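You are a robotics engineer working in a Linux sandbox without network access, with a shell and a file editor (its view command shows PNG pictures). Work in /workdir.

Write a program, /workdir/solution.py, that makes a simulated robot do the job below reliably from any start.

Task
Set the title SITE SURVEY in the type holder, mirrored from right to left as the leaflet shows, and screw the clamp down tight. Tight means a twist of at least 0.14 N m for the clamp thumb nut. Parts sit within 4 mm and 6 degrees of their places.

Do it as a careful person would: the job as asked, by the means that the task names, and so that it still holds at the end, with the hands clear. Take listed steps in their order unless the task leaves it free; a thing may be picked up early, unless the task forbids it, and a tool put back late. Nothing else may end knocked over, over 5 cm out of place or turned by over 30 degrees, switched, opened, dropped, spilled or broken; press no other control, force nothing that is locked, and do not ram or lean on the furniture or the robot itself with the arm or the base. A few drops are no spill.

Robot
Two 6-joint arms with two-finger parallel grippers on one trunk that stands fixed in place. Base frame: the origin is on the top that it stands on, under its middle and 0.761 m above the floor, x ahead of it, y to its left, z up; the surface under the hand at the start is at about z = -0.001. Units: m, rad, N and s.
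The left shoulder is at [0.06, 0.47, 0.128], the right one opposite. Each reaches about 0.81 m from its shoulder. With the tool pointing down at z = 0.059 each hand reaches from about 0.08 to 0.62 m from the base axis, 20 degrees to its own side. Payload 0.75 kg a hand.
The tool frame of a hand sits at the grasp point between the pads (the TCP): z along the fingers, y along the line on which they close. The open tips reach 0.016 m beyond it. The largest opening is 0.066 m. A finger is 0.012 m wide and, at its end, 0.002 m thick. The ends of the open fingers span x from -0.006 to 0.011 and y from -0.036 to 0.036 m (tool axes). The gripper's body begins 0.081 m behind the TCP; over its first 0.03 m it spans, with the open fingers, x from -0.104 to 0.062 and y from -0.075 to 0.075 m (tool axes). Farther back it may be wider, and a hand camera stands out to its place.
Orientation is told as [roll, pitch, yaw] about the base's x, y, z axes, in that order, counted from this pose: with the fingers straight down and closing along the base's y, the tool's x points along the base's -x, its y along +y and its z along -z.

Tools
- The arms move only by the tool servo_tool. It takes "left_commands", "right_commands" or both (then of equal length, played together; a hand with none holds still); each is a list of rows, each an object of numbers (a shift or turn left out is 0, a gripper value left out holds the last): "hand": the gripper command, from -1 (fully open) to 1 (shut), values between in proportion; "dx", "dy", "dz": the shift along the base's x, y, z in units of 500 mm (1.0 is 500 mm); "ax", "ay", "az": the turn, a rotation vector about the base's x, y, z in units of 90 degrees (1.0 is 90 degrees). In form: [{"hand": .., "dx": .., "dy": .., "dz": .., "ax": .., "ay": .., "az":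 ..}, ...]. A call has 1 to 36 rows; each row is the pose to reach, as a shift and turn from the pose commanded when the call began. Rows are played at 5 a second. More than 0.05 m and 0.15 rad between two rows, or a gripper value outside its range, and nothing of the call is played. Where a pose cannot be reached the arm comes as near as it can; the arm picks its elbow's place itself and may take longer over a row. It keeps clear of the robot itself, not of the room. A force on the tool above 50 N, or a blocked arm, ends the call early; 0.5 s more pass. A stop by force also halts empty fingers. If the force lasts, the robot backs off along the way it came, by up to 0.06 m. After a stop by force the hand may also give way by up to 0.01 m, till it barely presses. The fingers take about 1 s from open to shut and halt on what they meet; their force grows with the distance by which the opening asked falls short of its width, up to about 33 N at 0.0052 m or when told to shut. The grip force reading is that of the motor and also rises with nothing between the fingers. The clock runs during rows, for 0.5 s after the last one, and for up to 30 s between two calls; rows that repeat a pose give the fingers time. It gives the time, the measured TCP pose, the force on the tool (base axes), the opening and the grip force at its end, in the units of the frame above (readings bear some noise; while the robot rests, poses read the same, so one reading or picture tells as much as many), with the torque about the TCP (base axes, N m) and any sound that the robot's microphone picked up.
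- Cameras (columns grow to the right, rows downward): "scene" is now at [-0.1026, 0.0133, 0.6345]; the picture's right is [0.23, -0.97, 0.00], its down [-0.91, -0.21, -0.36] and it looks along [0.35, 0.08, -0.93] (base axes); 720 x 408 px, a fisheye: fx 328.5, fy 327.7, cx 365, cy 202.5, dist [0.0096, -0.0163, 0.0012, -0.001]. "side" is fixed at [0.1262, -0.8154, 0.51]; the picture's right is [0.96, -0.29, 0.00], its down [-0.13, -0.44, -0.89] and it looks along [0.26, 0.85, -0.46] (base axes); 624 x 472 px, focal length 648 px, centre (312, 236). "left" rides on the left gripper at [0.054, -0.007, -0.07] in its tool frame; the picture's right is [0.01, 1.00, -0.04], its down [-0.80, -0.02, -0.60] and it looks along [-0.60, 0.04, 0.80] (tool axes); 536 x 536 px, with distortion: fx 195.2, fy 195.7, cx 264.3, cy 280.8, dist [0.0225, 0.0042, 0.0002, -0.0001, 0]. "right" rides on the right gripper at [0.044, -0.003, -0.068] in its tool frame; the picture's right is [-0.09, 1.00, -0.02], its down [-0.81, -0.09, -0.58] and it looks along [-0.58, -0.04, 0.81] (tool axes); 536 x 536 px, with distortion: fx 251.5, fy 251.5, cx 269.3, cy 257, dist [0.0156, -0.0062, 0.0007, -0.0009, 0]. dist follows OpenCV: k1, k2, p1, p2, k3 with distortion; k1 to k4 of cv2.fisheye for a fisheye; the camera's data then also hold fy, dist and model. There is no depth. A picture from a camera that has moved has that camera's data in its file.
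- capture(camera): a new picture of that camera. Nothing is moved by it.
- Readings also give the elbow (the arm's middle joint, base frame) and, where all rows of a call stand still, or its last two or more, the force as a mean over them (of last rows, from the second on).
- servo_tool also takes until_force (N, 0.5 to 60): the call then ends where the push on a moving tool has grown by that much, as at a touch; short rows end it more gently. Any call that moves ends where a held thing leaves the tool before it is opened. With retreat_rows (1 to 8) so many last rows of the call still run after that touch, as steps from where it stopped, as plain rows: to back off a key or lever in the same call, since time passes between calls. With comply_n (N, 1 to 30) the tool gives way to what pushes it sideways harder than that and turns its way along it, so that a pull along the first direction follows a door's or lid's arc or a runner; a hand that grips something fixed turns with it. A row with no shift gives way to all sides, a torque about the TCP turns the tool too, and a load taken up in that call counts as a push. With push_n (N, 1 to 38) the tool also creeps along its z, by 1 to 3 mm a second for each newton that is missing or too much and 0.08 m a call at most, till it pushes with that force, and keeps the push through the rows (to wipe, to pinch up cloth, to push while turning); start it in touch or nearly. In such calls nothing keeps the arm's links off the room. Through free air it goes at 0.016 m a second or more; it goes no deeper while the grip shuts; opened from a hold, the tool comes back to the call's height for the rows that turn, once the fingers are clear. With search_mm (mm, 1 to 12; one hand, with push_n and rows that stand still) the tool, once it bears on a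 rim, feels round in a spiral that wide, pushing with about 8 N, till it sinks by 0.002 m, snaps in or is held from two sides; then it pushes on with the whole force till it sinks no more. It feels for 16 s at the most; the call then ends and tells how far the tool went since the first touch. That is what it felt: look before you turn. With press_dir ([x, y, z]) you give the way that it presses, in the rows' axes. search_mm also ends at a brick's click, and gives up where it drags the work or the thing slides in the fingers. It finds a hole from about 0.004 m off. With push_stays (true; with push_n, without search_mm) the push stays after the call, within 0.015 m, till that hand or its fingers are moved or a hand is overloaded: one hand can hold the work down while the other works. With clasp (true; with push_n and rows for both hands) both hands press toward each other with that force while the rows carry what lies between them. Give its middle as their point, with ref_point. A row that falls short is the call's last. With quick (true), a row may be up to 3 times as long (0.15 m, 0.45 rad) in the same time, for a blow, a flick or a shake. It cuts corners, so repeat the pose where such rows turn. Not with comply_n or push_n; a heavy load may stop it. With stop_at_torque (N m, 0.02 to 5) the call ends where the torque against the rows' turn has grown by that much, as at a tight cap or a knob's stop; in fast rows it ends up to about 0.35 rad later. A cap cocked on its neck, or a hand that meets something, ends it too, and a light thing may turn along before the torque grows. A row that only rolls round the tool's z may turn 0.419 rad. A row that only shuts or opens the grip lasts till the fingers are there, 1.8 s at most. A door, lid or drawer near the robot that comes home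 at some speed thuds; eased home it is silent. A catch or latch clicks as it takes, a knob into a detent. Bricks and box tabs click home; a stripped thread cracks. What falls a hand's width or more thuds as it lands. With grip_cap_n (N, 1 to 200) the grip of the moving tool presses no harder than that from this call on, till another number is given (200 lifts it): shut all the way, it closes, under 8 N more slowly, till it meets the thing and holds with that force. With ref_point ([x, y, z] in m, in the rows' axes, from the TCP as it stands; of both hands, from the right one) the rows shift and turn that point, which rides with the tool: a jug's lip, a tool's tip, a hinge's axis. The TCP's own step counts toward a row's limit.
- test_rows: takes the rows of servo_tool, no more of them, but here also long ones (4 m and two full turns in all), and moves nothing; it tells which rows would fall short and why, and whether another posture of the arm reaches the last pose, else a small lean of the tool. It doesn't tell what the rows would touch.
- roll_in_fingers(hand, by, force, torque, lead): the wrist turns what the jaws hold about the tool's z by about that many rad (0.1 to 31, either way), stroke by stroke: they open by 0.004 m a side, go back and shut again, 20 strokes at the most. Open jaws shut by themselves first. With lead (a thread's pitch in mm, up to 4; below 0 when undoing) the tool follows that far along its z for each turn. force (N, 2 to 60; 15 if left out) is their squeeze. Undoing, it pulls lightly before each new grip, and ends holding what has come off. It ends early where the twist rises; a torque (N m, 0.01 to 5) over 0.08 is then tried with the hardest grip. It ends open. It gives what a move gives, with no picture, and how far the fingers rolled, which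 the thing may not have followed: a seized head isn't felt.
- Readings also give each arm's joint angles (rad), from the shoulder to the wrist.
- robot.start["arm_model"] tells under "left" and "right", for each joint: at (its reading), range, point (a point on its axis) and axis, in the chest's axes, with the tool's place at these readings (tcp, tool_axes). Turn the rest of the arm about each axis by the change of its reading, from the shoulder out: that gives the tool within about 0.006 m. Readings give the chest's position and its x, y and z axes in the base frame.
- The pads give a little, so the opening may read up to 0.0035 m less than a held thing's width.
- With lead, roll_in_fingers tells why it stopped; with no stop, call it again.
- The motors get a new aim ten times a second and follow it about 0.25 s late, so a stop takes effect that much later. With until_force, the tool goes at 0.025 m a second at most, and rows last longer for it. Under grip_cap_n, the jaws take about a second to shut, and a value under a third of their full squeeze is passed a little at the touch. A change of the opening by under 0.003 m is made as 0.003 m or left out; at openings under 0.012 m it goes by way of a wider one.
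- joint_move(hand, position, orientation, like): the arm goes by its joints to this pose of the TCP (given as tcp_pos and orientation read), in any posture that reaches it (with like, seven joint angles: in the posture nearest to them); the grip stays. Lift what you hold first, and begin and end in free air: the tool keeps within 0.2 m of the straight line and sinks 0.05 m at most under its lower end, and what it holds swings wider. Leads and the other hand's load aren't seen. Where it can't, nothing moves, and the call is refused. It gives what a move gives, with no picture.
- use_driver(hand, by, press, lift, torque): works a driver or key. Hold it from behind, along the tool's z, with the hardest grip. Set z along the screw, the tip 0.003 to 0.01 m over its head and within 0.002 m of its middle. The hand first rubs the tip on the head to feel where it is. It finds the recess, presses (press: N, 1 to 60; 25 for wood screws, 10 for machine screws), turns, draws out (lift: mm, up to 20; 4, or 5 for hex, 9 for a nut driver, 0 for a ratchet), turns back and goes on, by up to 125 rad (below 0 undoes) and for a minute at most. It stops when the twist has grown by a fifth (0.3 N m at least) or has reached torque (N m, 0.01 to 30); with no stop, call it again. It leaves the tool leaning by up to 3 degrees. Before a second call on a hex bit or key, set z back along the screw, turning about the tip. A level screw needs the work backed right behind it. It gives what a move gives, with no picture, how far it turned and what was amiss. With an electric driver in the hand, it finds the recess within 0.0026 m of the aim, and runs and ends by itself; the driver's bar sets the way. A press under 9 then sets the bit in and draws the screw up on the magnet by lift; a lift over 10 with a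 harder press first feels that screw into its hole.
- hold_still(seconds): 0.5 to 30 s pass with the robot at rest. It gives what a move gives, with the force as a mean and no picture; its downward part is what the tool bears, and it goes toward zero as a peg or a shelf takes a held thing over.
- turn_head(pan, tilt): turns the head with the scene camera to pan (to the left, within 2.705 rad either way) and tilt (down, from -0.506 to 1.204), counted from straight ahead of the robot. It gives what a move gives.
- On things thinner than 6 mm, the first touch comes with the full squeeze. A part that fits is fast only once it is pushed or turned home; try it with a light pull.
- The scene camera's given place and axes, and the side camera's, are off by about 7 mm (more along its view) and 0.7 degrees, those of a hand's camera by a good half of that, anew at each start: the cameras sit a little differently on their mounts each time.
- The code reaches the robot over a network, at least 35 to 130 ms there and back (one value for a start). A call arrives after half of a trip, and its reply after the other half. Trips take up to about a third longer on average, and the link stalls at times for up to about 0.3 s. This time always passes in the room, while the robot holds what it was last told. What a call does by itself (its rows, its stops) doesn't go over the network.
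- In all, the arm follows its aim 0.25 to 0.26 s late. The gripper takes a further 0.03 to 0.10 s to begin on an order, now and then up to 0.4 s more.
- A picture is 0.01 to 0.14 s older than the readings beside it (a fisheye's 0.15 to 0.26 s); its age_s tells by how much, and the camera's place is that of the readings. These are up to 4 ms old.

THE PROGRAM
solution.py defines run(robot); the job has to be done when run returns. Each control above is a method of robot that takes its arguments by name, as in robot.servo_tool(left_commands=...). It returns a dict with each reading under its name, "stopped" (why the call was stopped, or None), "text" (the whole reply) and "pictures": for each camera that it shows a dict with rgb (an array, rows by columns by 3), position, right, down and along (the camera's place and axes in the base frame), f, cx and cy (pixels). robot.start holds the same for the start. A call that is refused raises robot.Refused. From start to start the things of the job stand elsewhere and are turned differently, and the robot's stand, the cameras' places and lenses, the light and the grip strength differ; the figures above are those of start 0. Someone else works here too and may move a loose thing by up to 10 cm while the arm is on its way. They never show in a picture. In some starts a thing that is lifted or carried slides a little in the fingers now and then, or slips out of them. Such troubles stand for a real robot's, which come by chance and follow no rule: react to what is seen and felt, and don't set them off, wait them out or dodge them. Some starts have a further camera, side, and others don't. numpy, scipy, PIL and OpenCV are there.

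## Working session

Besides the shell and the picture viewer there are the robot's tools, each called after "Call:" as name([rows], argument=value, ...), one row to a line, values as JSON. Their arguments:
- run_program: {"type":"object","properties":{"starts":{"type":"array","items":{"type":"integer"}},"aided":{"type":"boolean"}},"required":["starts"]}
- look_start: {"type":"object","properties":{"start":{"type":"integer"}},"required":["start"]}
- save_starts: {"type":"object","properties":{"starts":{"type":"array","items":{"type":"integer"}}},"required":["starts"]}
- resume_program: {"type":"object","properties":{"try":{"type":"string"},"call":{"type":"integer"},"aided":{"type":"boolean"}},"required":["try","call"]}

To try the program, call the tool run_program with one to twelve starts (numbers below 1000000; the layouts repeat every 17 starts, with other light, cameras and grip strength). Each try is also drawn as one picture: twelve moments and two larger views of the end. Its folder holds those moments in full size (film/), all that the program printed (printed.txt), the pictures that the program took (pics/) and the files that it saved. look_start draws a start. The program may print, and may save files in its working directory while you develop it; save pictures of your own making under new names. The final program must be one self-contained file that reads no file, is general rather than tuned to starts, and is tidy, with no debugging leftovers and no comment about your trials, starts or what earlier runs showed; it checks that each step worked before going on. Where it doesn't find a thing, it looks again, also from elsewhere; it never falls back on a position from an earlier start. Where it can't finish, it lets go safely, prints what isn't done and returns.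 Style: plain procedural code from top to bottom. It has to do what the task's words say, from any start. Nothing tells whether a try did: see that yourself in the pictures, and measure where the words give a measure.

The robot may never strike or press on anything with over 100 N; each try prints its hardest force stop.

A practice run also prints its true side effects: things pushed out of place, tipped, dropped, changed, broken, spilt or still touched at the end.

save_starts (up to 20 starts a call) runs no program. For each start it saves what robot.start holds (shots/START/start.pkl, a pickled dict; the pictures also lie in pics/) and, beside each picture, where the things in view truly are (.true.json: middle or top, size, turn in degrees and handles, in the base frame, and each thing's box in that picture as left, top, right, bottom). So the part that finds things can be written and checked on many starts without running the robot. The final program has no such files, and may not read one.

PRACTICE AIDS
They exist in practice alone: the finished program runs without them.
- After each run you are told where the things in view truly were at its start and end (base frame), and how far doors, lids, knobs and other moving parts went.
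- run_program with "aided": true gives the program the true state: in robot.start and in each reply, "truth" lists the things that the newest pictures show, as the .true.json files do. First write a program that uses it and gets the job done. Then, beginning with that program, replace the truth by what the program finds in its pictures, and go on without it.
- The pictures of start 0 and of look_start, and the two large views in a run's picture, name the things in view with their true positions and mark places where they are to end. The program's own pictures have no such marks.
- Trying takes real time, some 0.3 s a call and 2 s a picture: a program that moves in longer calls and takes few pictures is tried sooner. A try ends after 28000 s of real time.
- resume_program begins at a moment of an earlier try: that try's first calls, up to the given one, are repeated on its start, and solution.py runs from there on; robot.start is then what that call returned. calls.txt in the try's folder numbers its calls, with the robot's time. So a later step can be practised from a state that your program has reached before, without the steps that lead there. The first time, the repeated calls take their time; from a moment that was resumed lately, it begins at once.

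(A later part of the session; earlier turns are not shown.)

```bash
cd /workdir && cat src/c_cam.py src/d_shape.py
```

```text
# ---------------------------------------------------------------- cameras

def lens_of(picture):
    matrix = np.array([[picture['f'], 0, picture['cx']], [0, picture.get('fy', picture['f']), picture['cy']], [0, 0, 1]])
    return matrix, np.array(picture.get('dist', np.zeros(5)), float)


def stated_camera(picture):
    axes = np.array([picture['right'], picture['down'], picture['along']]).T
    return pose(1000 * np.array(picture['position']), Rotation.from_matrix(axes).as_matrix())


def rays_of(view, pixels):
    """Directions, in the camera's axes, in which these pixels look."""
    flat = cv2.undistortPoints(np.asarray(pixels, float).reshape(-1, 1, 2), *view['lens']).reshape(-1, 2)
    return np.c_[flat, np.ones(len(flat))]


def project(view, points, camera=None):
    """Pixels at which points on the mat appear."""
    matrix, (k1, k2, p1, p2, k3) = view['lens']
    local = apply(inverse(view['camera'] if camera is None else camera), points)
    depth = np.maximum(local[..., 2], 1e-3)
    x, y = np.clip(local[..., 0] / depth, -9, 9), np.clip(local[..., 1] / depth, -9, 9)
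    r2 = np.minimum(x * x + y * y, 4.5)
    radial = 1 + r2 * (k1 + r2 * (k2 + r2 * k3))
    u = x * radial + 2 * p1 * x * y + p2 * (r2 + 2 * x * x)
    v = y * radial + 2 * p2 * x * y + p1 * (r2 + 2 * y * y)
    return np.stack([matrix[0, 0] * u + matrix[0, 2], matrix[1, 1] * v + matrix[1, 2]], -1)


def on_level(view, pixels, height):
    """Points at this height over the mat that these pixels show."""
    rays = rays_of(view, pixels) @ view['camera'][:3, :3].T
    eye = view['camera'][:3, 3]
    return eye + rays * ((height - eye[2]) / np.minimum(rays[:, 2:], -1e-3))


def sample(image, pixels):
    """Image values at pixels given in an array of any shape; zero outside the image."""
    flat = pixels.reshape(-1, pixels.shape[-2], 2).astype(np.float32)
    values = cv2.remap(image, flat[..., 0], flat[..., 1], cv2.INTER_LINEAR)
    return values.reshape(pixels.shape[:-1] + image.shape[2:])


def blur(image, sigma):
    return cv2.GaussianBlur(np.asarray(image, np.float32), (0, 0), sigma)


def grow(mask, size):
    return cv2.dilate(mask.astype(np.uint8), np.ones((size, size), np.uint8)) > 0


def blueness(rgb):
    smooth = blur(rgb, 1.5)
    return np.where(smooth[..., 2] > 40, (smooth[..., 2] - smooth[..., 0]) / (smooth[..., 2] + 25), -1)


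def mat_blueness(rgb):
    """The least blueness that counts as mat for a camera, from a picture that shows much of the mat."""
    return np.percentile(blueness(rgb), 96) - 0.13


def grid_marks(view):
    """Pixels on the mat's grid lines, and the lines' directions there."""
    inside = ~grow(~view['mat'], 11)
    inside[:5] = inside[-5:] = inside[:, :5] = inside[:, -5:] = False
    if inside.sum() < 2000:
        return np.zeros((0, 2)), np.zeros((0, 2))
    grey = np.log(blur(view['rgb'] @ [0.4, 0.4, 0.2], 1.6) + 15)
    gx, gy = cv2.Sobel(grey, -1, 1, 0) / 8, cv2.Sobel(grey, -1, 0, 1) / 8
    xx, yy, xy = (cv2.Sobel(grey, -1, *order) / 4 for order in ((2, 0), (0, 2), (1, 1)))
    double = np.arctan2(-2 * xy, yy - xx)
    weight = inside * np.maximum(np.hypot((xx - yy) / 2, xy) - (xx + yy) / 2, 0) ** 2
    across = np.arctan2(blur(weight * np.sin(double), 3), blur(weight * np.cos(double), 3)) / 2
    nx, ny = np.cos(across), np.sin(across)
    ridge = -(xx * nx * nx + 2 * xy * nx * ny + yy * ny * ny)
    offset = (gx * nx + gy * ny) / np.maximum(ridge, 1e-6)
    on = inside & (np.abs(offset) < 0.55) & (ridge > max(0.003, np.percentile(ridge[inside], 85)))
    v, u = np.nonzero(on)
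    return np.c_[u + (offset * nx)[on], v + (offset * ny)[on]], np.c_[-ny[on], nx[on]]


def camera_from_grid(view):
    """The camera's pose from the grid, nearest to the expected one, with its covariance; or None."""
    pixels, along = grid_marks(view)
    if len(pixels) < 400:
        return None
    rays = rays_of(view, pixels)
    normals, rays = unit(np.cross(rays, rays_of(view, pixels + along))), unit(rays)
    eye, axes = view['camera'][:3, 3], view['camera'][:3, :3]

    # The directions of the lines give the camera's axes.
    each = np.arange(len(rays))
    for tolerance in (0.25, 0.2, 0.15, 0.1, 0.07, 0.05, 0.05, 0.04, 0.04):
        normal, ray = normals @ axes.T, rays @ axes.T
        sine = np.sqrt(1.001 - ray[:, :2] ** 2)
        way = np.argmin(np.abs(normal[:, :2]) / sine, 1)
        error = (normal[:, :2] / sine)[each, way]
        slope = np.cross(normal, np.eye(3)[way]) / sine[each, way][:, None]
        axes = turn(robust_step(slope, error, tolerance)[0]) @ axes
    good = (np.abs(error) < 0.15) & (ray[:, 2] < -0.3)
    rays, way, each = rays[good], 1 - way[good], np.arange(good.sum())
    if min((way == 0).sum(), (way == 1).sum()) < 100:
        return None

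    # Their spacing gives its height, and their phase its place within a square.
    ray = rays @ axes.T
    run = -ray[each, way] / ray[:, 2]
    heights = eye[2] * np.exp(np.linspace(-0.2, 0.2, 101))
    waves = np.exp(2j * np.pi * np.outer(heights, run) / PITCH) / (1 + run * run) @ np.eye(2)[way]
    best = np.argmax(np.abs(waves).sum(1))
    phase = -np.angle(waves[best]) / (2 * np.pi) * PITCH
    eye = np.r_[phase + PITCH * np.round((eye[:2] - phase) / PITCH), heights[best]]

    for tolerance in (4, 3, 2, 1.5, 1, 1, 0.7, 0.7):
        ray = rays @ axes.T
        run = -ray[each, way] / ray[:, 2]
        pull = -eye[2] / ray[:, 2:] * np.c_[np.eye(2)[way], run]
        pixels_per_mm = view['lens'][0][0, 0] / rays[:, 2] / np.linalg.norm((pull @ axes)[:, :2], axis=1)
        error = ((eye[way] + eye[2] * run + PITCH / 2) % PITCH - PITCH / 2) * pixels_per_mm
        slope = np.c_[np.eye(2)[way], run, np.cross(ray, pull)] * pixels_per_mm[:, None]
        step, cov = robust_step(slope, error, tolerance)
        eye, axes = eye + step[:3], turn(step[3:]) @ axes
    if min(np.mean(np.abs(error[way == k]) < 1) for k in (0, 1)) < 0.6:
        return None
    eye[:2] -= PITCH * np.round((eye[:2] - view['camera'][:2, 3]) / PITCH)
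    return pose(eye, axes), cov


def robust_step(slope, error, tolerance, stiffness=1e-6):
    """A Gauss-Newton step that pays little heed to errors beyond the tolerance, and its covariance."""
    weight = 1 / (1 + (error / tolerance) ** 2) ** 2
    cov = np.linalg.inv(slope.T @ (slope * weight[:, None]) + stiffness * np.eye(slope.shape[1]))
    return -cov @ slope.T @ (weight * error), cov


def look(arm):
    """Takes a picture with the arm's camera, finds where it was taken and learns from that."""
    picture = arm['robot'].capture(camera=arm['name'])['pictures'][arm['name']]
    q = backward(arm, stated_camera(picture) @ inverse(arm['mount']))
    view = {'rgb': np.asarray(picture['rgb'], np.float32), 'lens': lens_of(picture),
            'camera': camera_pose(arm, q, arm['cal']), 'gap': arm['gap']}
    view['mat'] = blueness(view['rgb']) > arm.setdefault('mat_blueness', mat_blueness(view['rgb']))
    DEBUG_picture(arm, picture, view)
    found = camera_from_grid(view)
    if found:
        seen, cov = found
        whiten = np.linalg.inv(np.linalg.cholesky(2 * cov + np.diag([0.25] * 3 + [0.0012] * 3) ** 2))

        def misfit(cal):
            expected = camera_pose(arm, q, cal)
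            return whiten @ np.r_[expected[:3, 3] - seen[:3, 3], turn_vector(expected @ inverse(seen))]

        DEBUG('grid', seen[:3, 3] - view['camera'][:3, 3], np.degrees(turn_vector(seen @ inverse(view['camera']))), np.sqrt(np.diag(cov))[:3])
        believed = refine_calibration(arm, misfit, 2.5, 0.1) or refine_calibration(arm, misfit, 25, 3)
        sharp = believed and np.trace(cov[:3, :3]) < 0.3 ** 2
        view['camera'] = seen if sharp else camera_pose(arm, q, arm['cal'])
    view['tool'] = view['camera'] @ inverse(camera_pose(arm, q, arm['cal'])) @ tool_pose(arm, q)
    prepare(view, view['camera'] @ inverse(mount_of(arm, arm['cal'])))
    DEBUG_view(arm, view)
    return view


def find_mat(robot):
    """The mat's rough middle and yaw in the base frame, from the head's camera."""
    for pan, tilt in ((0.0, 0.95), (0.25, 1.1), (-0.25, 0.8)):
        robot.turn_head(pan=pan, tilt=tilt)
        robot.hold_still(seconds=0.5)
        picture = robot.capture(camera='scene')['pictures']['scene']
        blue = ~grow(blueness(picture['rgb']) < mat_blueness(picture['rgb']), 3)
        _, labels, stats, _ = cv2.connectedComponentsWithStats(blue.astype(np.uint8))
        camera = stated_camera(picture)
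        for label in 1 + np.argsort(-stats[1:, cv2.CC_STAT_AREA])[:3]:
            pixels = np.argwhere(labels == label)[:, None, ::-1].astype(float)
            flat = cv2.fisheye.undistortPoints(np.ascontiguousarray(pixels), *lens_of(picture)).reshape(-1, 2)
            rays = np.c_[flat, np.ones(len(flat))] @ camera[:3, :3].T
            points = camera[:2, 3] - rays[:, :2] * camera[2, 3] / np.minimum(rays[:, 2:], -0.05)
            middle, sides, angle = cv2.minAreaRect(points.astype(np.float32))
            DEBUG('mat', middle, sides, angle)
            if 600 < max(sides) < 950 and 250 < min(sides) < 420:
                return np.r_[middle, 0], np.radians((angle + 45) % 90 - 45), max(sides) / np.ptp(MAT_Y)
    raise Failure('the mat with the type was not found')


def anchor_grid(arm, views):
    """Grid squares are all alike: the mat's edges tell by how many the views are off."""
    across, along = np.linspace(-160, 160, 40), arm['side'] * np.linspace(0, 390, 40)
    edges = [(np.c_[np.full(40, MAT_X[0]), along, np.zeros(40)], -EX),
             (np.c_[across, np.full(40, arm['side'] * MAT_Y[1]), np.zeros(40)], arm['side'] * EY)]
    shades = [view['mat'] * np.float32(2) - (view['rgb'].max(2) > 70) for view in views]
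    shift = np.zeros(3)
    for edge, outward in edges:
        scores = {}
        for step in PITCH * np.arange(-4, 5):
            strips = edge + np.array([step - 6, step + 10])[:, None, None] * outward
            seen = [sample(shade, project(view, strips)) for shade, view in zip(shades, views)]
            scores[step] = sum(np.sum((inner > 0.5) & (outer < -0.5)) for inner, outer in seen)
        DEBUG('anchor', list(map(int, scores.values())))
        if max(scores.values()) < 10:
            raise Mishap('the edges of the mat were not seen')
        shift += max(scores, key=scores.get) * outward
    for view in views:
        view['camera'] = pose(-shift) @ view['camera']
    change = np.eye(len(arm['cal']))
    moved = turn(arm['cal'][YAW] * EZ) @ shift
    change[ORIGIN, SCALE], change[ORIGIN, YAW] = moved, arm['cal'][SCALE] * np.cross(EZ, moved)
    arm['cal'][ORIGIN] += arm['cal'][SCALE] * moved
    arm['cal_cov'] = change @ arm['cal_cov'] @ change.T


def new_arm(robot, name):
    arm = {'robot': robot, 'name': name, 'side': 1 if name == 'left' else -1,
           'cal': np.zeros(len(CALIBRATION_SPREAD)), 'cal_cov': np.diag(CALIBRATION_SPREAD ** 2),
           'lag': USUAL_LAG.copy(), 'lag_cov': np.array([np.diag(spread ** 2) for spread in LAG_SPREAD])}
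    arm['cal'][SCALE] = 1
    note(arm, robot.start)
    picture = robot.start['pictures'].get(name) or robot.capture(camera=name)['pictures'][name]
    arm['mount'] = inverse(forward(arm, arm['q'])) @ stated_camera(picture)
    arm['parked'] = backward(arm, pose([300, 440 * arm['side'], 230], TOOL_DOWN))
    return arm


# ---------------------------------------------------------------- shapes and their fit to pictures

# A part's frame lies in its middle. On a letter, x points to the glyph's top and z out of its face.
TITLE, SPARE_LETTERS = 'SITE SURVEY', 'AL'
SPACER, NUT, BAR, HOLDER = ' ', 'nut', 'bar', 'holder'
ORDER = list(TITLE) + [BAR, NUT, NUT]
BODY, TYPE_HEIGHT, RELIEF, STROKE = 21.0, 23.2, 2.5, 3.0
WIDTHS = {'S': 15.0, 'I': 9.0, 'T': 15.8, 'E': 13.6, 'U': 17.0, 'R': 16.4, 'V': 18.1, 'Y': 17.7, 'A': 20.0, 'L': 13.0}
SIZES = {kind: np.array([BODY, width, TYPE_HEIGHT]) for kind, width in WIDTHS.items()}
SIZES.update({SPACER: np.array([BODY, 10.6, 18.8]), NUT: np.array([22.0, 22, 20]), BAR: np.array([30.1, 156.4, 8])})
# The strokes of the mirrored glyphs, as (right, up) from the middle of the face.
GLYPHS = {
    'S': [[(-5.6, 3.1), (-3.2, 5.1), (0, 5.8), (3.5, 5), (5.3, 2.8), (3.5, 0.6), (-3.5, -0.6), (-5.3, -2.8),
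           (-3.5, -5), (0, -5.8), (3.2, -5.1), (5.6, -3.1)]],
    'I': [[(0, -7.2), (0, 7.2)]],
    'T': [[(-6.9, 5.7), (6.9, 5.7)], [(0, 5.7), (0, -7.2)]],
    'E': [[(4.4, -7.2), (4.4, 7.2)], [(4.4, 5.7), (-5.9, 5.7)], [(4.4, 0), (-4.1, 0)], [(4.4, -5.7), (-5.9, -5.7)]],
    'U': [[(-6, 7.2), (-6, -2), (-4.5, -4.2), (-1.8, -5.6), (1.8, -5.6), (4.5, -4.2), (6, -2), (6, 7.2)]],
    'R': [[(5.7, -7.2), (5.7, 7.2)], [(5.7, 5.7), (-3.3, 5.7), (-5.5, 4), (-5.5, 1.7), (-3.3, 0), (5.7, 0)],
          [(0.6, 0), (-6.4, -6.6)]],
    'V': [[(-7.2, 6.9), (0, -5.7), (7.2, 6.9)]],
    'Y': [[(-7.3, 6.6), (0, -0.5), (7.3, 6.6)], [(0, -0.5), (0, -7.2)]],
    'A': [[(-8.4, -7.1), (0, 6.6), (8.4, -7.1)], [(-5.5, -2.3), (5.5, -2.3)]],
    'L': [[(4, 7.6), (4, -7.6)], [(4, -6), (-5.7, -6)]]}
# The holder, in a frame of its own that lies close to the mat's.
PLATE_X, PLATE_END, FLOOR = (-31.7, 29.8), 95.9, 9.4
LIP_X, LIP_TOP, WALL_X, WALL_TOP, CHANNEL_END = (-3.4, -0.4), 11.4, 21.0, 18.5, 82.4
STUD_X, STUD_Y, STUD_TOP, BORE, BORE_X = -18.8, 52.0, 29.0, 3.25, -3.0
HANDLE = (83, 0, 13), (98, 24, 26)
HOLDER_BOXES = [((-1, 0, FLOOR / 2), (61.5, 2 * PLATE_END, FLOOR)), HANDLE,
                ((WALL_X + 4.4, 0, WALL_TOP / 2), (8.8, 2 * PLATE_END, WALL_TOP)),
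                ((np.mean(LIP_X), 0, LIP_TOP / 2), (np.ptp(LIP_X), 2 * PLATE_END, LIP_TOP))]
HOLDER_BOXES += [((9, side * (CHANNEL_END + 6.75), WALL_TOP / 2), (24.5, 13.5, WALL_TOP)) for side in (-1, 1)]
HOLDER_BOXES += [((STUD_X, side * STUD_Y, STUD_TOP / 2), (5, 5, STUD_TOP)) for side in (-1, 1)]
# The mat, the table, the leaflet on its stand, the stops round the holder and the rests for the bar.
SURROUNDINGS = [(pose([0, 0, -50]), (np.ptp(MAT_X), np.ptp(MAT_Y), 100)),
                (pose([0, 0, -50 - MAT_THICKNESS]), (2000, 2000, 100)),
                (pose([225, 0, 0], turn(0.4 * EY)), (40, 500, 540)),
                (pose([-1.5, 0, 3]), (76, 206, 6)), (pose([-110, -35, 3]), (26, 8, 6)), (pose([-110, 35, 3]), (26, 8, 6))]
# The fingertips in the tool's frame: how far they reach, and their two corners.
TIP_Z, TIP_X = 15.7, (-1.4, 9.1)


def outline(corners, faces=(EZ, EZ), bright=0, step=1.0):
    """Edge points along a polyline: place, direction, the faces that meet there, and whether the
    left side is the brighter one (1), the right (-1) or either (0)."""
    rows = []
    for a, b in zip(np.asarray(corners, float), np.asarray(corners, float)[1:]):
        count = max(int(np.linalg.norm(b - a) / step), 1)
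        rows += [np.r_[a + (b - a) * (i + 0.5) / count, unit(b - a), faces[0], faces[1], bright] for i in range(count)]
    return np.array(rows)


def circle(middle, radius, bright=0, face=EZ):
    angles = np.linspace(0, 2 * np.pi, 33)
    return outline(middle + radius * np.c_[np.cos(angles), face[2] * np.sin(angles), 0 * angles], (face, face), bright)


def box_edges(low, high, step=1.5):
    edges, middle, half = [], (low + high) / 2, (high - low) / 2
    for along, first, second in ((EX, EY, EZ), (EY, EZ, EX), (EZ, EX, EY)):
        for faces in ((first, second), (first, -second), (-first, second), (-first, -second)):
            centre = middle + half * (faces[0] + faces[1])
            edges.append(outline([centre - (half - 1) * along, centre + (half - 1) * along], faces, 0, step))
    return np.vstack(edges)


def glyph_distance(kind, x, y):
    """How far points on a letter's face lie outside its glyph."""
    points, distance = np.stack([-y, x], -1), np.inf
    for stroke in map(np.array, GLYPHS[kind]):
        for a, b in zip(stroke, stroke[1:]):
            way, local = unit(b - a), points - (a + b) / 2
            distance = np.minimum(distance, np.maximum(np.abs(local @ way) - np.linalg.norm(b - a) / 2,
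                                                       np.abs(local @ [-way[1], way[0]]) - STROKE / 2))
        for joint in stroke[1:-1]:
            distance = np.minimum(distance, np.linalg.norm(points - joint, axis=-1) - STROKE / 2)
    return distance


def glyph_edges(kind):
    edges = []
    for stroke in GLYPHS[kind]:
        line = np.array([(up, -right, TYPE_HEIGHT / 2) for right, up in stroke])
        for a, b in zip(line, line[1:]):
            left = STROKE / 2 * np.cross(EZ, unit(b - a))
            edges.append(outline([a - left, b - left, b + left, a + left, a - left], bright=1, step=0.6))
    edges = np.vstack(edges)
    outside = edges[:, :3] + 0.5 * np.cross(edges[:, 3:6], EZ)
    return edges[glyph_distance(kind, outside[:, 0], outside[:, 1]) > 0.45]


def bore_mouths(kind):
    """Where the studs enter the bar or a nut, in its own frame."""
    places = [(BORE_X, -STUD_Y), (BORE_X, STUD_Y)] if kind == BAR else [(0, 0)]
    return np.array([(x, y, -SIZES[kind][2] / 2) for x, y in places])


def holder_edges():
    lines = [[(x, -PLATE_END, z), (x, PLATE_END, z)] for x, z in ((PLATE_X[0], FLOOR), (PLATE_X[1], WALL_TOP))]
    lines += [[(x, -CHANNEL_END, z), (x, CHANNEL_END, z)] for x, z in ((WALL_X, WALL_TOP),)]
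    edges = [outline(line, step=4) for line in lines]
    for side in (-1, 1):
        edges.append(outline([(PLATE_X[0], side * PLATE_END, FLOOR), (LIP_X[0] - 6, side * PLATE_END, FLOOR)], step=2))
        edges.append(outline([(WALL_X, side * CHANNEL_END, WALL_TOP), (LIP_X[0], side * CHANNEL_END, WALL_TOP),
                              (LIP_X[0], side * PLATE_END, WALL_TOP), (PLATE_X[1], side * PLATE_END, WALL_TOP)], step=2))
    return np.vstack(edges)


def finger_edges(gap):
    """The outline of the two dark fingertips as the hand's camera sees it."""
    corners = np.array([(TIP_X[1] + 2.7, 7.7, TIP_Z - 15), (TIP_X[1], -0.1, TIP_Z), (TIP_X[0], -0.1, TIP_Z),
                        (TIP_X[0] - 5.1, 1.3, TIP_Z - 15)]) + gap / 2 * EY
    return np.vstack([outline(corners * [1, side, 1], (-EZ, -EZ), -side) for side in (-1, 1)])


@functools.cache
def edges_of(kind, mounted=False):
    if kind == HOLDER:
        return holder_edges()
    half = SIZES[kind] / 2
    if kind == NUT:
        return np.vstack([circle(half * EZ, half[0] - 0.2), circle(half * EZ, BORE, -1)])
    if kind == BAR and mounted:
        return np.vstack([outline(half * [(side * 0.8, side, 1), (-side * 0.8, side, 1)], bright=-1, step=0.5)
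                          for side in (-1, 1)])
    if kind == BAR:
        return np.vstack([edge for side in (-1, 1) for edge in (
            outline(half * [(side, 1, 1), (side, -1, 1)], step=2.5), outline(half * [(1, side, 1), (-1, side, 1)]),
            circle([BORE_X, side * STUD_Y, half[2]], BORE, -1))])
    if kind == SPACER:
        return box_edges(-half, half, 1.0)
    return np.vstack([glyph_edges(kind), box_edges(-half, half - RELIEF * EZ)])


def prepare(view, tool):
    """Adds to a view its edge images and the mask of what the fingers leave free."""
    view['light'] = blur(view['rgb'] ** 2, 0.8)
    tone = np.log(np.sqrt(view['light']) + 60)
    gx, gy = cv2.Sobel(tone, -1, 1, 0) / 8, cv2.Sobel(tone, -1, 0, 1) / 8
    energy = (gx * gx + gy * gy).sum(2)
    level = np.maximum(energy, 2 * blur(energy, 1.5)) + 0.045 ** 2
    view['edges'] = blur(np.dstack([(gx * gx - gy * gy).sum(2) / level, 2 * (gx * gy).sum(2) / level,
                                    gx[..., 0] / np.sqrt(level / 2), gy[..., 0] / np.sqrt(level / 2)]), 1.3)
    view['free'] = np.zeros(energy.shape, np.float32)
    view['free'][4:-4, 4:-4] = 1
    tip = np.array([(TIP_X[0] - 0.7, -0.8, TIP_Z + 0.7), (TIP_X[1] + 0.7, -0.8, TIP_Z + 0.7)] * 2)
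    root = np.array([(-29, 5, -60), (-29, 90, -60), (26, 90, -40), (26, 20, -40)])
    for side in (-1, 1):
        hull = (np.linspace(tip, root, 6).reshape(-1, 3) + view['gap'] / 2 * EY) * [1, side, 1]
        cv2.fillConvexPoly(view['free'], cv2.convexHull(np.round(project(view, apply(tool, hull))).astype(np.int32)), 0)


def seen_edges(view, edges, frames):
    """For one frame or many: the edge points, their pixels, the normals to their left, and which are in sight."""
    axes, places = np.swapaxes(frames[..., :3, :3], -1, -2), frames[..., None, :3, 3]
    points = edges[:, :3] @ axes + places
    sight = unit(view['camera'][:3, 3] - points)
    facing = np.maximum((sight * (edges[:, 6:9] @ axes)).sum(-1), (sight * (edges[:, 9:12] @ axes)).sum(-1))
    pixels = project(view, points)
    normals = unit(project(view, points + 0.2 * edges[:, 3:6] @ axes) - pixels)[..., ::-1] * [1, -1]
    in_sight = (facing > np.where(edges[:, 12] == 0, 0.08, 0.58)) & (sample(view['free'], pixels) > 0.9)
    return points, pixels, normals, in_sight


def support(views, edges, frames):
    """How well the pictures' edges bear out each of these frames of a shape."""
    total, count = np.zeros(len(frames)), np.zeros(len(frames))
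    for view in views:
        _, pixels, normals, in_sight = seen_edges(view, edges, frames)
        found, nx, ny = sample(view['edges'], pixels), normals[..., 0], normals[..., 1]
        either = found[..., 0] * (nx * nx - ny * ny) + found[..., 1] * 2 * nx * ny
        signed = edges[:, 12] * (found[..., 2] * nx + found[..., 3] * ny)
        total += (np.where(edges[:, 12] == 0, either, signed) * in_sight).sum(1)
        count += in_sight.sum(1)
    return total / (count + 0.1 * len(edges))


def unhidden(view, points):
    """Which points are not behind one of the boxes that the view is known to show."""
    sight = unit(view['camera'][:3, 3] - points)
    result = np.ones(len(points), bool)
    for frame, size in view.get('boxes', ()):
        walls = np.outer([-0.5, 0.5], size)[:, None] - apply(inverse(frame), points + 1.5 * sight)
        enters, leaves = np.sort(walls / (sight @ frame[:3, :3] + 1e-9), 0)
        result &= np.maximum(enters.max(1), 0) > leaves.min(1)
    return result


def edge_errors(view, edges, frame, reach):
    """Seeks each edge within `reach` to either side. Gives the errors in pixels, their slopes with
    respect to a shift and a turn of the frame, and how clear each edge is."""
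    points, pixels, normals, in_sight = seen_edges(view, edges, frame)
    in_sight &= unhidden(view, points)
    if in_sight.sum() < 8:
        return np.zeros(0), np.zeros((0, 6)), np.zeros(0)
    points, pixels, normals, bright = points[in_sight], pixels[in_sight], normals[in_sight], edges[in_sight, 12:]
    slope = np.stack([((project(view, points + 0.01 * way) - pixels) * normals).sum(1) for way in np.eye(3)], 1) / 0.01
    span = np.maximum(reach * np.linalg.norm(slope, axis=1, keepdims=True), 1.5)
    steps = np.arange(-2 * np.ceil(min(span.max(), 40)) - 2, 2 * np.ceil(min(span.max(), 40)) + 3) / 2
    line = pixels[:, None] + steps[:, None] * normals[:, None]
    aside = (normals[:, ::-1] * [1, -1])[:, None]
    profile = (sample(view['light'], line + 0.8 * aside) + sample(view['light'], line - 0.8 * aside)) / 2
    rise, steps = profile[:, 2:] - profile[:, :-2], steps[2:-2]
    strength = np.where(bright == 0, np.linalg.norm(rise, axis=2), np.maximum(bright * (rise @ [0.8, 0.6, 0.3]), 0))
    before, here, after = strength[:, :-2], strength[:, 1:-1], strength[:, 2:]
    contrast = here / (2 * profile[:, 2:-2].mean(2) + 4000)
    peaks = (here >= before) & (here > after) & (np.abs(steps) <= span)
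    merit = peaks * np.sqrt(contrast) * np.exp(-(steps / span) ** 2)
    best = np.arange(len(merit)), merit.argmax(1)
    found = steps[best[1]] + 0.25 * (after - before)[best] / np.maximum((2 * here - before - after)[best], 1e-6)
    clear = peaks[best] * contrast[best] ** 2 / (contrast[best] ** 2 + 0.04 ** 2)
    return np.where(clear > 0, -found, 9), np.c_[slope, np.cross(points - frame[:3, 3], slope)], clear


LEVEL = np.eye(6)[[0, 1, 5]] * [5, 5, 0, 0, 0, 0.3]
FREELY = np.diag([5, 5, 5, 0.3, 0.3, 0.3])


def fit(views, edges, frame, freedom=LEVEL, reaches=(2.5, 1.5, 1, 0.6)):
    """Moves a shape's frame till its edges lie on the pictures' edges. Each row of `freedom` is a
    shift and turn that it may well take. Gives the frame and the share of the edges that were found."""
    moved, share = np.zeros(len(freedom)), 0.0
    for reach in reaches if views else ():
        error, slope, clear = map(np.concatenate, zip(*[edge_errors(view, edges, frame, reach) for view in views]))
        if len(error) < 18:
            return frame, 0.0
        tolerance = np.maximum(0.6 * reach * np.linalg.norm(slope[:, :3], axis=1), 0.9)
        slope, step = slope @ freedom.T, np.zeros(len(freedom))
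        for _ in range(4):
            weight = clear / (1 + ((error + slope @ step) / tolerance) ** 2) ** 2 / 3
            step = -np.linalg.solve(slope.T @ (slope * weight[:, None]) + np.eye(len(step)),
                                    slope.T @ (weight * error) + moved)
        moved, change = moved + step, step @ freedom
        frame = pose(frame[:3, 3] + change[:3], turn(change[3:]) @ frame[:3, :3])
        share = np.sum(clear * np.exp(-((error + slope @ step) / 1.2) ** 2)) / len(error)
    return frame, share


def frames_around(frame, shifts, turns=(0.0,)):
    """The frame under each of these shifts and each of these turns about the vertical."""
    frames = np.repeat([pose(frame[:3, 3], turn(angle * EZ) @ frame[:3, :3]) for angle in turns], len(shifts), 0)
    frames[:, :3, 3] += np.tile(shifts, (len(turns), 1))
    return frames


def lattice(reach, step):
    """Shifts, `step` apart, that go as far along each axis as `reach` tells."""
    ranges = [step * np.arange(-(far // step), far // step + 1) for far in reach]
    return np.stack(np.meshgrid(*ranges, indexing='ij'), -1).reshape(-1, 3)


def search(views, edges, frames, freedom=LEVEL, tries=3):
    """Fits a shape, setting out from those of the frames that look best."""
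    sparse = edges[::max(len(edges) // 60, 1)]
    scores = np.concatenate([support(views, sparse, frames[i:i + 1000]) for i in range(0, len(frames), 1000)])
    fits = []
    for _ in range(tries):
        best = frames[scores.argmax()]
        fits.append(fit(views, edges, best, freedom))
        scores[np.abs((frames - best) * [12, 12, 12, 1]).max((1, 2)) < 2.5] = -1
    return max(fits, key=lambda found: found[1])


def find_fingertips(arm, view):
    """Refines the camera's place on the hand by where it sees the open fingertips."""
    tool, tips, ways = view['camera'] @ inverse(mount_of(arm, arm['cal'])), pose([4, 0, 10]), [0, 1, 2, 5]
    unmasked = dict(view, free=np.ones_like(view['free']))
    frames = frames_around(tool, lattice([12, 12, 12], 1.5))
    tool, share = search([unmasked], finger_edges(view['gap']), frames, FREELY[ways], 1)
    seen = inverse(view['camera']) @ tool @ tips
    DEBUG('tips', share, DEBUG_offset(tips, mount_of(arm, arm['cal']) @ seen))
    return share > 0.75 and refine_calibration(
        arm, lambda cal: offset(tips, mount_of(arm, cal) @ seen)[ways] / [0.3, 0.3, 0.3, 0.002])
```

```bash
cd /workdir && cat src/e_find.py src/f_plan.py
```

```text
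# ---------------------------------------------------------------- finding the parts

def ground_at(place):
    on_mat = MAT_X[0] < place[0] < MAT_X[1] and MAT_Y[0] < place[1] < MAT_Y[1]
    return 0.0 if on_mat else -MAT_THICKNESS


def standing(kind, place, yaw=0.0):
    """The frame of a part that stands upright at this place."""
    return pose([place[0], place[1], ground_at(place) + SIZES[kind][2] / 2], turn(yaw * EZ))


def sight_quality(view, points):
    """Best where the camera looks straight down, and nil where it doesn't see the point."""
    return sample(view['free'], project(view, points)) * np.maximum(unit(view['camera'][:3, 3] - points)[..., 2], 0) ** 6


def best_views(views, place, count):
    around = place + lattice([12, 12, 0], 12)
    qualities = [sight_quality(view, around).min() for view in views]
    return [views[i] for i in np.argsort(qualities)[::-1][:count] if qualities[i] > 0.05]


def level_grid(height):
    """Points, 2 apart and at this height, all over the mat and the table round it."""
    return np.stack(np.meshgrid(np.arange(-270, 200, 2), np.arange(-420, 420, 2), [height], indexing='ij'), -1)[:, :, 0]


def spots(views):
    """Places where something small stands out from its surroundings."""
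    points = level_grid(12)
    total, weights = 0, 0.02
    for view in views:
        top = sample(blur(view['rgb'], 0.8), project(view, points))
        background = cv2.medianBlur(top.astype(np.uint8), 33)
        change = np.log(top + 30) - np.log(background + 30.0)
        contrast = np.hypot(1.6 * change.mean(2), 2 * (change[..., 2] - change[..., 0]))
        weight = cv2.erode(sight_quality(view, points), np.ones((5, 5)))
        total, weights = total + weight * np.clip((contrast - 0.15) / 0.35, 0, 1), weights + weight
    bumps = blur(total / weights, 2.5)
    peaks = (bumps == cv2.dilate(bumps, np.ones((11, 11)))) & (bumps > 0.25)
    return [np.r_[place[:2], ground_at(place) + 12] for place in points[peaks]]


FACE_HALF = 13


@functools.cache
def face_patterns():
    """The letters' faces at every turn and the nut's top, a pixel to the millimetre, with their masks."""
    x, y = np.mgrid[-FACE_HALF:FACE_HALF + 1, -FACE_HALF:FACE_HALF + 1].reshape(2, -1)
    labels, shades, masks = [(NUT, 0.0)], [np.tanh(np.hypot(x, y) - BORE)], [np.hypot(x, y) < SIZES[NUT][0] / 2 - 1.5]
    for kind in GLYPHS:
        for yaw in np.radians(np.arange(0, 360, 10)):
            up, left = x * np.cos(yaw) + y * np.sin(yaw), y * np.cos(yaw) - x * np.sin(yaw)
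            labels.append((kind, yaw))
            shades.append(-np.tanh(glyph_distance(kind, up, left)))
            masks.append((np.abs(up) < BODY / 2 - 1.2) & (np.abs(left) < WIDTHS[kind] / 2 - 0.9))
    masks = np.array(masks, np.float32)
    shades = masks * (shades - (shades * masks).sum(1, keepdims=True) / masks.sum(1, keepdims=True))
    return labels, unit(shades).astype(np.float32).T, masks.T


def read_face(view, place, reach=10):
    """Which letter or nut stands upright near this place: its kind, its frame, and the likeness."""
    labels, shades, masks = face_patterns()
    shifts = lattice([reach + FACE_HALF] * 2 + [0], 1).reshape(2 * (reach + FACE_HALF) + 1, -1, 3)
    middle = np.r_[place[:2], ground_at(place) + TYPE_HEIGHT]
    top = sample(view['rgb'][..., 0], project(view, middle + shifts))
    windows = np.lib.stride_tricks.sliding_window_view(top - top.mean(), (2 * FACE_HALF + 1,) * 2).reshape(-1, len(masks))
    areas = masks.sum(0)
    likeness = windows @ shades / np.sqrt(windows ** 2 @ masks - (windows @ masks) ** 2 / areas + 25 * areas)
    evidence = -np.sqrt(areas) * np.log(1 - np.maximum(likeness, 0) ** 2)
    where, which = np.unravel_index(evidence.argmax(), evidence.shape)
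    kind, yaw = labels[which]
    pixel = project(view, middle + lattice([reach, reach, 0], 1)[where])
    return kind, standing(kind, on_level(view, pixel, ground_at(place) + SIZES[kind][2])[0], yaw), likeness[where, which]


def upright_part(views, place):
    """The letter, nut or spacer that stands upright near this place, or None."""
    views = best_views(views, place, 3)
    if not views:
        return None
    kind, frame, likeness = max((read_face(view, place) for view in views[:2]), key=lambda found: found[2])
    frame, share = fit(views, edges_of(kind), frame)
    if likeness > 0.84 and share > (0.62 if kind in ORDER or likeness < 0.92 else 0.4):
        return {'kind': kind, 'frame': frame}
    frames = frames_around(standing(SPACER, place), lattice([7.5, 7.5, 0], 1.5), np.radians(np.arange(0, 180, 10)))
    frame, share = search(views, edges_of(SPACER), frames)
    top = sample(views[0]['rgb'], project(views[0], apply(frame, lattice([8, 3, 0], 1) + SIZES[SPACER] / 2 * EZ)))
    if share > 0.66 and top.std(0).max() < 15 and brassiness(top.mean(0)) < 0.3:
        return {'kind': SPACER, 'frame': frame}
    return None


def random_rests(size, place, floors, count=40000):
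    """Frames of a box that rests near this place on one of these floors, half of them flat on a face."""
    chance = np.random.default_rng(0)
    axes = Rotation.from_quat(chance.normal(size=(count, 4))).as_matrix()
    faces = np.array([np.roll(np.eye(3), k, 0) for k in range(3)])[chance.integers(3, size=count // 2)]
    axes[::2] = Rotation.from_rotvec(np.outer(chance.uniform(0, np.pi, count // 2), EZ)).as_matrix() @ faces
    frames = np.tile(np.eye(4), (count, 1, 1))
    frames[:, :3, :3] = axes
    frames[:, :2, 3] = place[:2] + chance.normal(0, 5, (count, 2))
    frames[:, 2, 3] = chance.choice(floors, count) + np.abs(axes[:, 2]) @ size / 2
    return frames


def glyph_likeness(views, kind, frame):
    """How well the view that faces a letter best shows its raised glyph; None if no view faces it."""
    face = lattice([BODY / 2 - 1.5, WIDTHS[kind] / 2 - 1, 0], 0.5) + (TYPE_HEIGHT / 2 - RELIEF) * EZ
    sights = [unit(apply(inverse(frame), view['camera'][:3, 3]) - face.mean(0)) for view in views]
    sight, view = max(zip(sights, views), key=lambda pair: pair[0][2])
    if sight[2] < 0.15:
        return None
    seen = sample(view['rgb'][..., 0], project(view, apply(frame, face + lattice([0, 0, 1], 0.5)[:, None])))
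    passing = np.linspace(face, face + RELIEF * sight / sight[2], 6)
    shade = -np.tanh(glyph_distance(kind, passing[..., 0], passing[..., 1]).min(0))
    return np.max(np.mean(seen * (shade - shade.mean()), 1) / (shade.std() * np.hypot(seen.std(1), 12)))


def tumbled_part(views, place, kind, floors):
    """The best fit of this letter or of the spacer in any attitude: its frame and a measure of trust."""
    relief = RELIEF * EZ * (kind != SPACER)
    size = SIZES[kind] - relief
    body, share = search(views, box_edges(-size / 2, size / 2), random_rests(size, place, floors), FREELY, 12)
    if kind == SPACER:
        colour = np.mean([sample(view['rgb'], project(view, body[None, :3, 3]))[0] for view in views], 0)
        return body, share * (brassiness(colour) < 0.3)
    frames = [body @ pose(axes=turn(quarters * np.pi / 2 * EY)) @ way @ pose(relief / 2)
              for quarters in range(4) for way in (np.eye(4), HALF_TURN)]
    likeness = [glyph_likeness(views, kind, frame) or 0.3 for frame in frames]
    DEBUG('tumbled', kind, share, np.round(likeness, 2))
    return frames[np.argmax(likeness)], share + 0.3 * (max(likeness) - 0.3)


def seek_holder(views, expected):
    frames = frames_around(expected, lattice([4, 4, 0], 1), np.radians(np.arange(-2, 2.1, 1)))
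    frame, share = search(best_views(views, expected[:3, 3], 4), edges_of(HOLDER), frames)
    DEBUG('holder', share, DEBUG_offset(np.eye(4), frame))
    if share < 0.45:
        raise Mishap('the type holder was not found')
    return frame


def darkest_strip(views, left_out):
    """The frame of the darkest strip of the bar's size that lies before the robot and beside this box."""
    points = level_grid(14)[20:, 60:-60]
    total, weights = 0, 0.02
    for view in views:
        dark = ~view['mat'] & (view['rgb'][..., 2] < np.median(view['rgb'][view['mat'], 2]))
        weight = sight_quality(view, points)
        total, weights = total + weight * sample(dark.astype(np.float32), project(view, points)), weights + weight
    dark = total / weights * (distance_to(*left_out, points) > 0)
    around, yaws, matches = np.dstack(np.mgrid[-90:91:2, -90:91:2]), np.radians(np.arange(-90, 90, 5)), []
    for yaw in yaws:
        beyond = np.max(np.abs(around @ turn(yaw * EZ)[:2, :2]) - SIZES[BAR][:2] / 2, 2)
        matches.append(cv2.filter2D(dark, -1, 1.5 * (beyond < 0) - 0.5 * (beyond < 10), borderType=cv2.BORDER_CONSTANT))
    which, row, column = np.unravel_index(np.argmax(matches), np.shape(matches))
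    return pose(points[row, column] - SIZES[BAR][2] / 2 * EZ, turn(yaws[which] * EZ))


def seek_bar(job, views):
    """The bar lies on the mat, perhaps with one end on a rest, or else anyhow on the holder.
    Gives it in a list, which is empty if it is not found."""
    for rough, roll in ((darkest_strip(views, (shifted(job['holder'], 50 * EX), (190, 220, 100))), 0),
                        (job['holder'] @ pose([STUD_X - BORE_X, 0, STUD_TOP + 3]), 0.15),
                        (darkest_strip(views, (shifted(job['holder'], 60 * EX), (160, 220, 100))), 0.25)):
        near = [view for end in apply(rough, bore_mouths(BAR)) for view in best_views(views, end, 3)]
        frames = np.vstack([frames_around(rough @ pose(axes=turn(angle * EY)), lattice([6, 6, 3], 1.5) * [1, 1, 2],
                                          np.radians(np.arange(-6, 6.1, 1.5))) for angle in {-roll, 0, roll}])
        freedom = np.vstack([FREELY[[0, 1, 2, 5]], np.c_[np.zeros((2, 3)), rough[:3, :2].T * [[0.1], [roll]]]])
        fits = [search(near, edges_of(BAR), frames @ way, freedom) for way in (np.eye(4), HALF_TURN)]
        frame, share = max(fits, key=lambda found: found[1])
        DEBUG('bar', [round(float(f[1]), 2) for f in fits], DEBUG_offset(np.eye(4), frame), np.degrees(tilt_of(frame)))
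        if share > 0.6:
            return [{'kind': BAR, 'frame': frame}]
    return []


def distance_to(frame, size, points):
    """How far points lie outside a box; negative inside it."""
    beyond = np.abs(apply(inverse(frame), points)) - np.asarray(size) / 2
    return np.linalg.norm(np.maximum(beyond, 0), axis=-1) + np.minimum(beyond.max(-1), 0)


def brassiness(rgb):
    return np.log((rgb[..., :2].min(-1) + 10) / (rgb[..., 2] + 10))


def prominence(views, place):
    """How clearly a place differs from its surroundings on all sides."""
    angles = np.linspace(0, 2 * np.pi, 24, endpoint=False)
    middles = place + np.vstack([np.zeros(3), 26 * np.c_[np.cos(angles), np.sin(angles), 0 * angles]])
    scores = [0]
    for view in best_views(views, place, 3):
        tones = np.log(sample(view['rgb'], project(view, middles[:, None] + lattice([4, 4, 0], 2))).mean(1) + 30)
        scores.append(np.percentile(np.linalg.norm(tones[1:] - tones[0], axis=1), 15))
    return np.median(scores)


def take_stock(job, views):
    """Lists the loose parts that stand upright, and gives the spots where something else may lie."""
    job['holder'] = seek_holder(among(job, views), job['holder'])
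    job['parts'] = seek_bar(job, views) if BAR in ORDER[len(job['mounted']):] else []
    places = [place for place in unexplained(job, spots(views)) if distance_to(pose(HANDLE[0]), HANDLE[1], place) > 4]
    for place in places:
        part = upright_part(views, place)
        if part and unexplained(job, [part['frame'][:3, 3]], 0) and not over_holder(job, part['frame'][:3, 3]):
            job['parts'].append(part)
    strays = sorted(unexplained(job, places), key=lambda place: -prominence(views, place))
    job['unknown'] = [place for place in strays if prominence(views, place) > 0.45]
    DEBUG('stock', ' '.join('%s(%d,%d)' % (p['kind'], *p['frame'][:2, 3]) for p in job['parts']))
    DEBUG('strays', len(strays), ' '.join('%.2f(%d,%d)' % (prominence(views, s), *s[:2]) for s in strays[:8]), 'missing', missing(job))
    return strays


def over_holder(job, place):
    return distance_to(job['holder'], (np.ptp(PLATE_X) + 6, 2 * PLATE_END + 6, 200), place) < 0


def known_parts(job):
    """The loose parts and those that sit on the holder."""
    return job['parts'] + [{'kind': kind, 'frame': job['holder'] @ seat} for kind, seat in zip(ORDER, job['mounted'])]


def obstacles(job, part=None):
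    """Boxes round all known things but this part."""
    boxes = SURROUNDINGS + [(job['holder'] @ pose(middle), size) for middle, size in HOLDER_BOXES]
    return boxes + [(other['frame'], SIZES[other['kind']]) for other in known_parts(job) if other is not part]


def among(job, views, part=None):
    """The views, told of all that may hide this part."""
    return [dict(view, boxes=obstacles(job, part)) for view in views]


def unexplained(job, places, margin=3):
    """Those of the places that lie on none of the known parts, as seen from above."""
    return [place for place in places if all(
        distance_to(part['frame'], SIZES[part['kind']], np.r_[place[:2], part['frame'][2, 3]]) > margin
        for part in known_parts(job))]


def missing(job, wanted=ORDER):
    """The kinds of which fewer parts are known than are wanted."""
    known = [part['kind'] for part in known_parts(job)]
    return [kind for kind in dict.fromkeys(wanted) if known.count(kind) < wanted.count(kind)]


# ---------------------------------------------------------------- choosing grips

TRAVEL_HEIGHT = 58.0
SLIGHT_LEANS = np.radians(np.arange(-16, 17, 4))


def hand_hull(gap):
    """Points on the outside of the fingers, their rail, the camera and the bracket opposite it."""
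    points = [(x, gap / 2 + y, TIP_Z - back) for back in (0, 3, 6, 10, 15, 22, 30, 40, 50, 60)
              for x in np.linspace(TIP_X[0] - 0.36 * back, TIP_X[1] + 0.3 * back, 3 + back // 8)
              for y in (0.085 * back, 0.5 + 0.5 * back)]
    points += [(x, y, -73) for x in (-25, 22) for y in range(0, 76, 15)]
    points += [(x, y, z) for x, z in ((52, -71), (63, -84)) for y in (0, 12)]
    points += [(x, y, z) for x, z in ((-114, -125), (-104, -103), (-85, -110), (-65, -118)) for y in (0, 14, 28)]
    return np.vstack([points, np.multiply(points, [1, -1, 1])])


def has_room(arm, kind, frame, grip, opening, boxes):
    """Whether a hand that grips a part like this keeps off the boxes, and its camera sees past them."""
    hull = apply(frame @ grip, hand_hull(opening * arm['cal'][SCALE]) / arm['cal'][SCALE])
    top = frame[:3, 3] + SIZES[kind] @ np.abs(upper_side(frame)) / 2 * EZ
    return (unhidden({'camera': frame @ grip @ mount_of(arm, arm['cal']), 'boxes': boxes}, top[None])[0]
            and all(distance_to(*box, hull).min() > 1.5 for box in boxes))


def raised(arm, tool, height=TRAVEL_HEIGHT):
    """The tool pose, lifted till the fingertips are at this height."""
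    return shifted(tool, max(height - apply(tool, TIP_Z / arm['cal'][SCALE] * EZ)[2], 0) * EZ)


def lean_of(tool):
    return np.pi - tilt_of(tool)


def strain(arm, tool):
    """How awkward it is to work at this pose; infinite where the arm can't. A stretched arm is unsteady."""
    if lean_of(tool) > 0.88:
        return np.inf
    margin = min(joint_margin(arm, tool), joint_margin(arm, shifted(tool, 25 * EZ)))
    if margin < 0.03:
        return np.inf
    stretch = 0.12 / np.sin((joints_for(arm, tool)[2] - CRANK) / 2)
    return lean_of(tool) * (0.3 + lean_of(tool)) + stretch + 0.6 * max(0.25 - margin, 0)


def grip_on(arm, closing, approach, point, across=np.mean(TIP_X)):
    """The tool's pose in a part's frame when the fingertips meet at this point of the part."""
    axes = np.array([np.cross(closing, approach), closing, approach]).T
    return pose(point, axes) @ pose(np.array([-across, 0, -TIP_Z]) / arm['cal'][SCALE])


def best_move(job, part, options, frame=None):
    """The easiest of the options (arm, grip, goal, extra cost) for which the hand has room; or None.
    With a frame, the part is thought to lie there."""
    frame = part['frame'] if frame is None else frame
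    boxes, ranked = obstacles(job, part), []
    for arm, grip, goal, extra in options:
        cost = extra + strain(arm, frame @ grip)
        if cost < np.inf:
            ranked.append((cost + strain(arm, goal @ grip), arm, grip, goal))
    for cost, arm, grip, goal in sorted(ranked, key=lambda option: option[0]):
        width = SIZES[part['kind']] @ grip[:3, 1] ** 2
        if cost < np.inf and has_room(arm, part['kind'], goal, grip, width + 7, boxes):
            for opening in width + np.array([16, 11, 7]):
                if has_room(arm, part['kind'], frame, grip, opening, boxes):
                    return {'part': part, 'arm': arm, 'grip': grip, 'goal': goal, 'width': width,
                            'opening': opening, 'cost': cost}
    return None


def setting_options(job, kind, slot):
    """Grips across a piece's body that clear the holder's wall and the piece set before it."""
    _, width, height = SIZES[kind]
    options = []
    for goal in [slot, slot @ HALF_TURN] if kind in 'SI ' else [slot]:
        aside = max(6.8 - width / 2, 0) * goal[1, :3]
        for arm, closing, lean in itertools.product(job['arms'], (EX, -EX), SLIGHT_LEANS):
            point = aside + (WALL_TOP - FLOOR + 3 - height / 2 + 5 * abs(lean)) * EZ
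            grip = grip_on(arm, closing, turn(lean * EX) @ -EZ, point)
            options.append((arm, grip, goal, 0.1 * (goal @ grip)[1, 0]))
    return options


def bar_options(job, goal):
    """Grips across the bar's middle; a shallow one serves where it has come to lie beside the type."""
    return [(arm, grip_on(arm, closing, turn(lean * EX) @ -EZ, height * EZ), goal, height)
            for arm, closing, lean, height in itertools.product(job['arms'], (EX, -EX), SLIGHT_LEANS, (0.5, 1.6))]


def nut_options(job, goal):
    """Grips from any side that end with the camera in front of the holder."""
    options = []
    for arm, yaw, lean in itertools.product(job['arms'], np.radians(np.arange(0, 360, 30)), SLIGHT_LEANS):
        about = pose(axes=turn(yaw * EZ))
        options.append((arm, about @ grip_on(arm, EY, turn(lean * EY) @ -EZ, 3 * EZ), goal @ inverse(about), 0))
    return options


def shifting_options(job, kind, frame, goals):
    """Any grips that bring a part from this frame to one of the goals."""
    closings = [turn(yaw * EZ) @ EX for yaw in np.radians(np.arange(0, 360, 30 if kind == NUT else 90))]
    options = []
    for closing, lean in itertools.product(closings, np.radians(np.arange(-180, 180, 5))):
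        approach = turn(lean * closing) @ -EZ
        if abs(frame[2, :3] @ closing) < 0.5 and frame[2, :3] @ approach < -0.64 and SIZES[kind] @ closing ** 2 < 40:
            for arm, goal in itertools.product(job['arms'], goals):
                slants = np.arccos(np.clip([-frame[2, :3] @ approach, -goal[2, :3] @ approach], -1, 1))
                if slants.max() < 0.88 and slants.sum() < np.arccos(min(goal[2, :3] @ frame[2, :3], 1)) + 0.7:
                    point = 2.3 * slants[0] * frame[2, :3]
                    options.append((arm, grip_on(arm, closing, approach, point), goal, slants @ slants))
    return options


def free_spots(job, part, room):
    """Places on the mat with room around them, those that both arms reach most easily first."""
    boxes = obstacles(job, part)[2:] + [(pose(place), (20, 20, 20)) for place in job['unknown']]
    places = lattice([140, 300, 0], 10)
    space = np.min([distance_to(frame, size, places + 10 * EZ) for frame, size in boxes], 0)
    shoulders = [base_to_mat(pose(shoulder_of(arm)), arm['cal'])[:2, 3] for arm in job['arms']]
    farther = np.max([np.linalg.norm(places[:, :2] - shoulder, axis=1) for shoulder in shoulders], 0)
    cost = np.maximum(farther * job['arms'][0]['cal'][SCALE], 540) - 2 * np.minimum(space, room + 15)
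    chosen = []
    for index in np.argsort(cost):
        if space[index] > room and all(np.linalg.norm(places[index] - other) > 45 for other in chosen):
            chosen.append(places[index])
    return chosen


def resting_frames(kind, place, ups):
    """Frames of a part that rests at this place with one of these of its axes pointing up."""
    frames = []
    for up, yaw in itertools.product(ups, np.radians(np.arange(0, 360, 45))):
        aside = np.roll(up, 1)
        axes = turn(yaw * EZ) @ [aside, np.cross(up, aside), up]
        frames.append(pose([place[0], place[1], SIZES[kind] @ np.abs(up) / 2], axes))
    return frames


def upper_side(frame):
    """That axis of a part which points most nearly up."""
    return max((EX, EY, EZ, -EX, -EY, -EZ), key=lambda axis: frame[2, :3] @ axis)


def staging_move(job, part, options):
    """A move to a free spot that brings a part nearer to being taken by one of the options: it is
    turned face up by a quarter turn, or else laid where that can be done."""
    kind, up = part['kind'], upper_side(part['frame'])
    for place in free_spots(job, part, 30)[:5]:
        if up[2] < 0:
            better = resting_frames(kind, place, (EX, EY, -EX, -EY))
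        else:
            better = [goal for goal in resting_frames(kind, place, [EZ]) if best_move(job, part, options, goal)]
        move = best_move(job, part, shifting_options(job, kind, part['frame'], better))
        if not move:
            handier = [goal for goal in resting_frames(kind, place, [up])
                       if best_move(job, part, shifting_options(job, kind, goal, better), goal)]
            move = best_move(job, part, shifting_options(job, kind, part['frame'], handier))
        if move:
            return move
    raise Mishap('no grip was found for the part %r' % kind)
```

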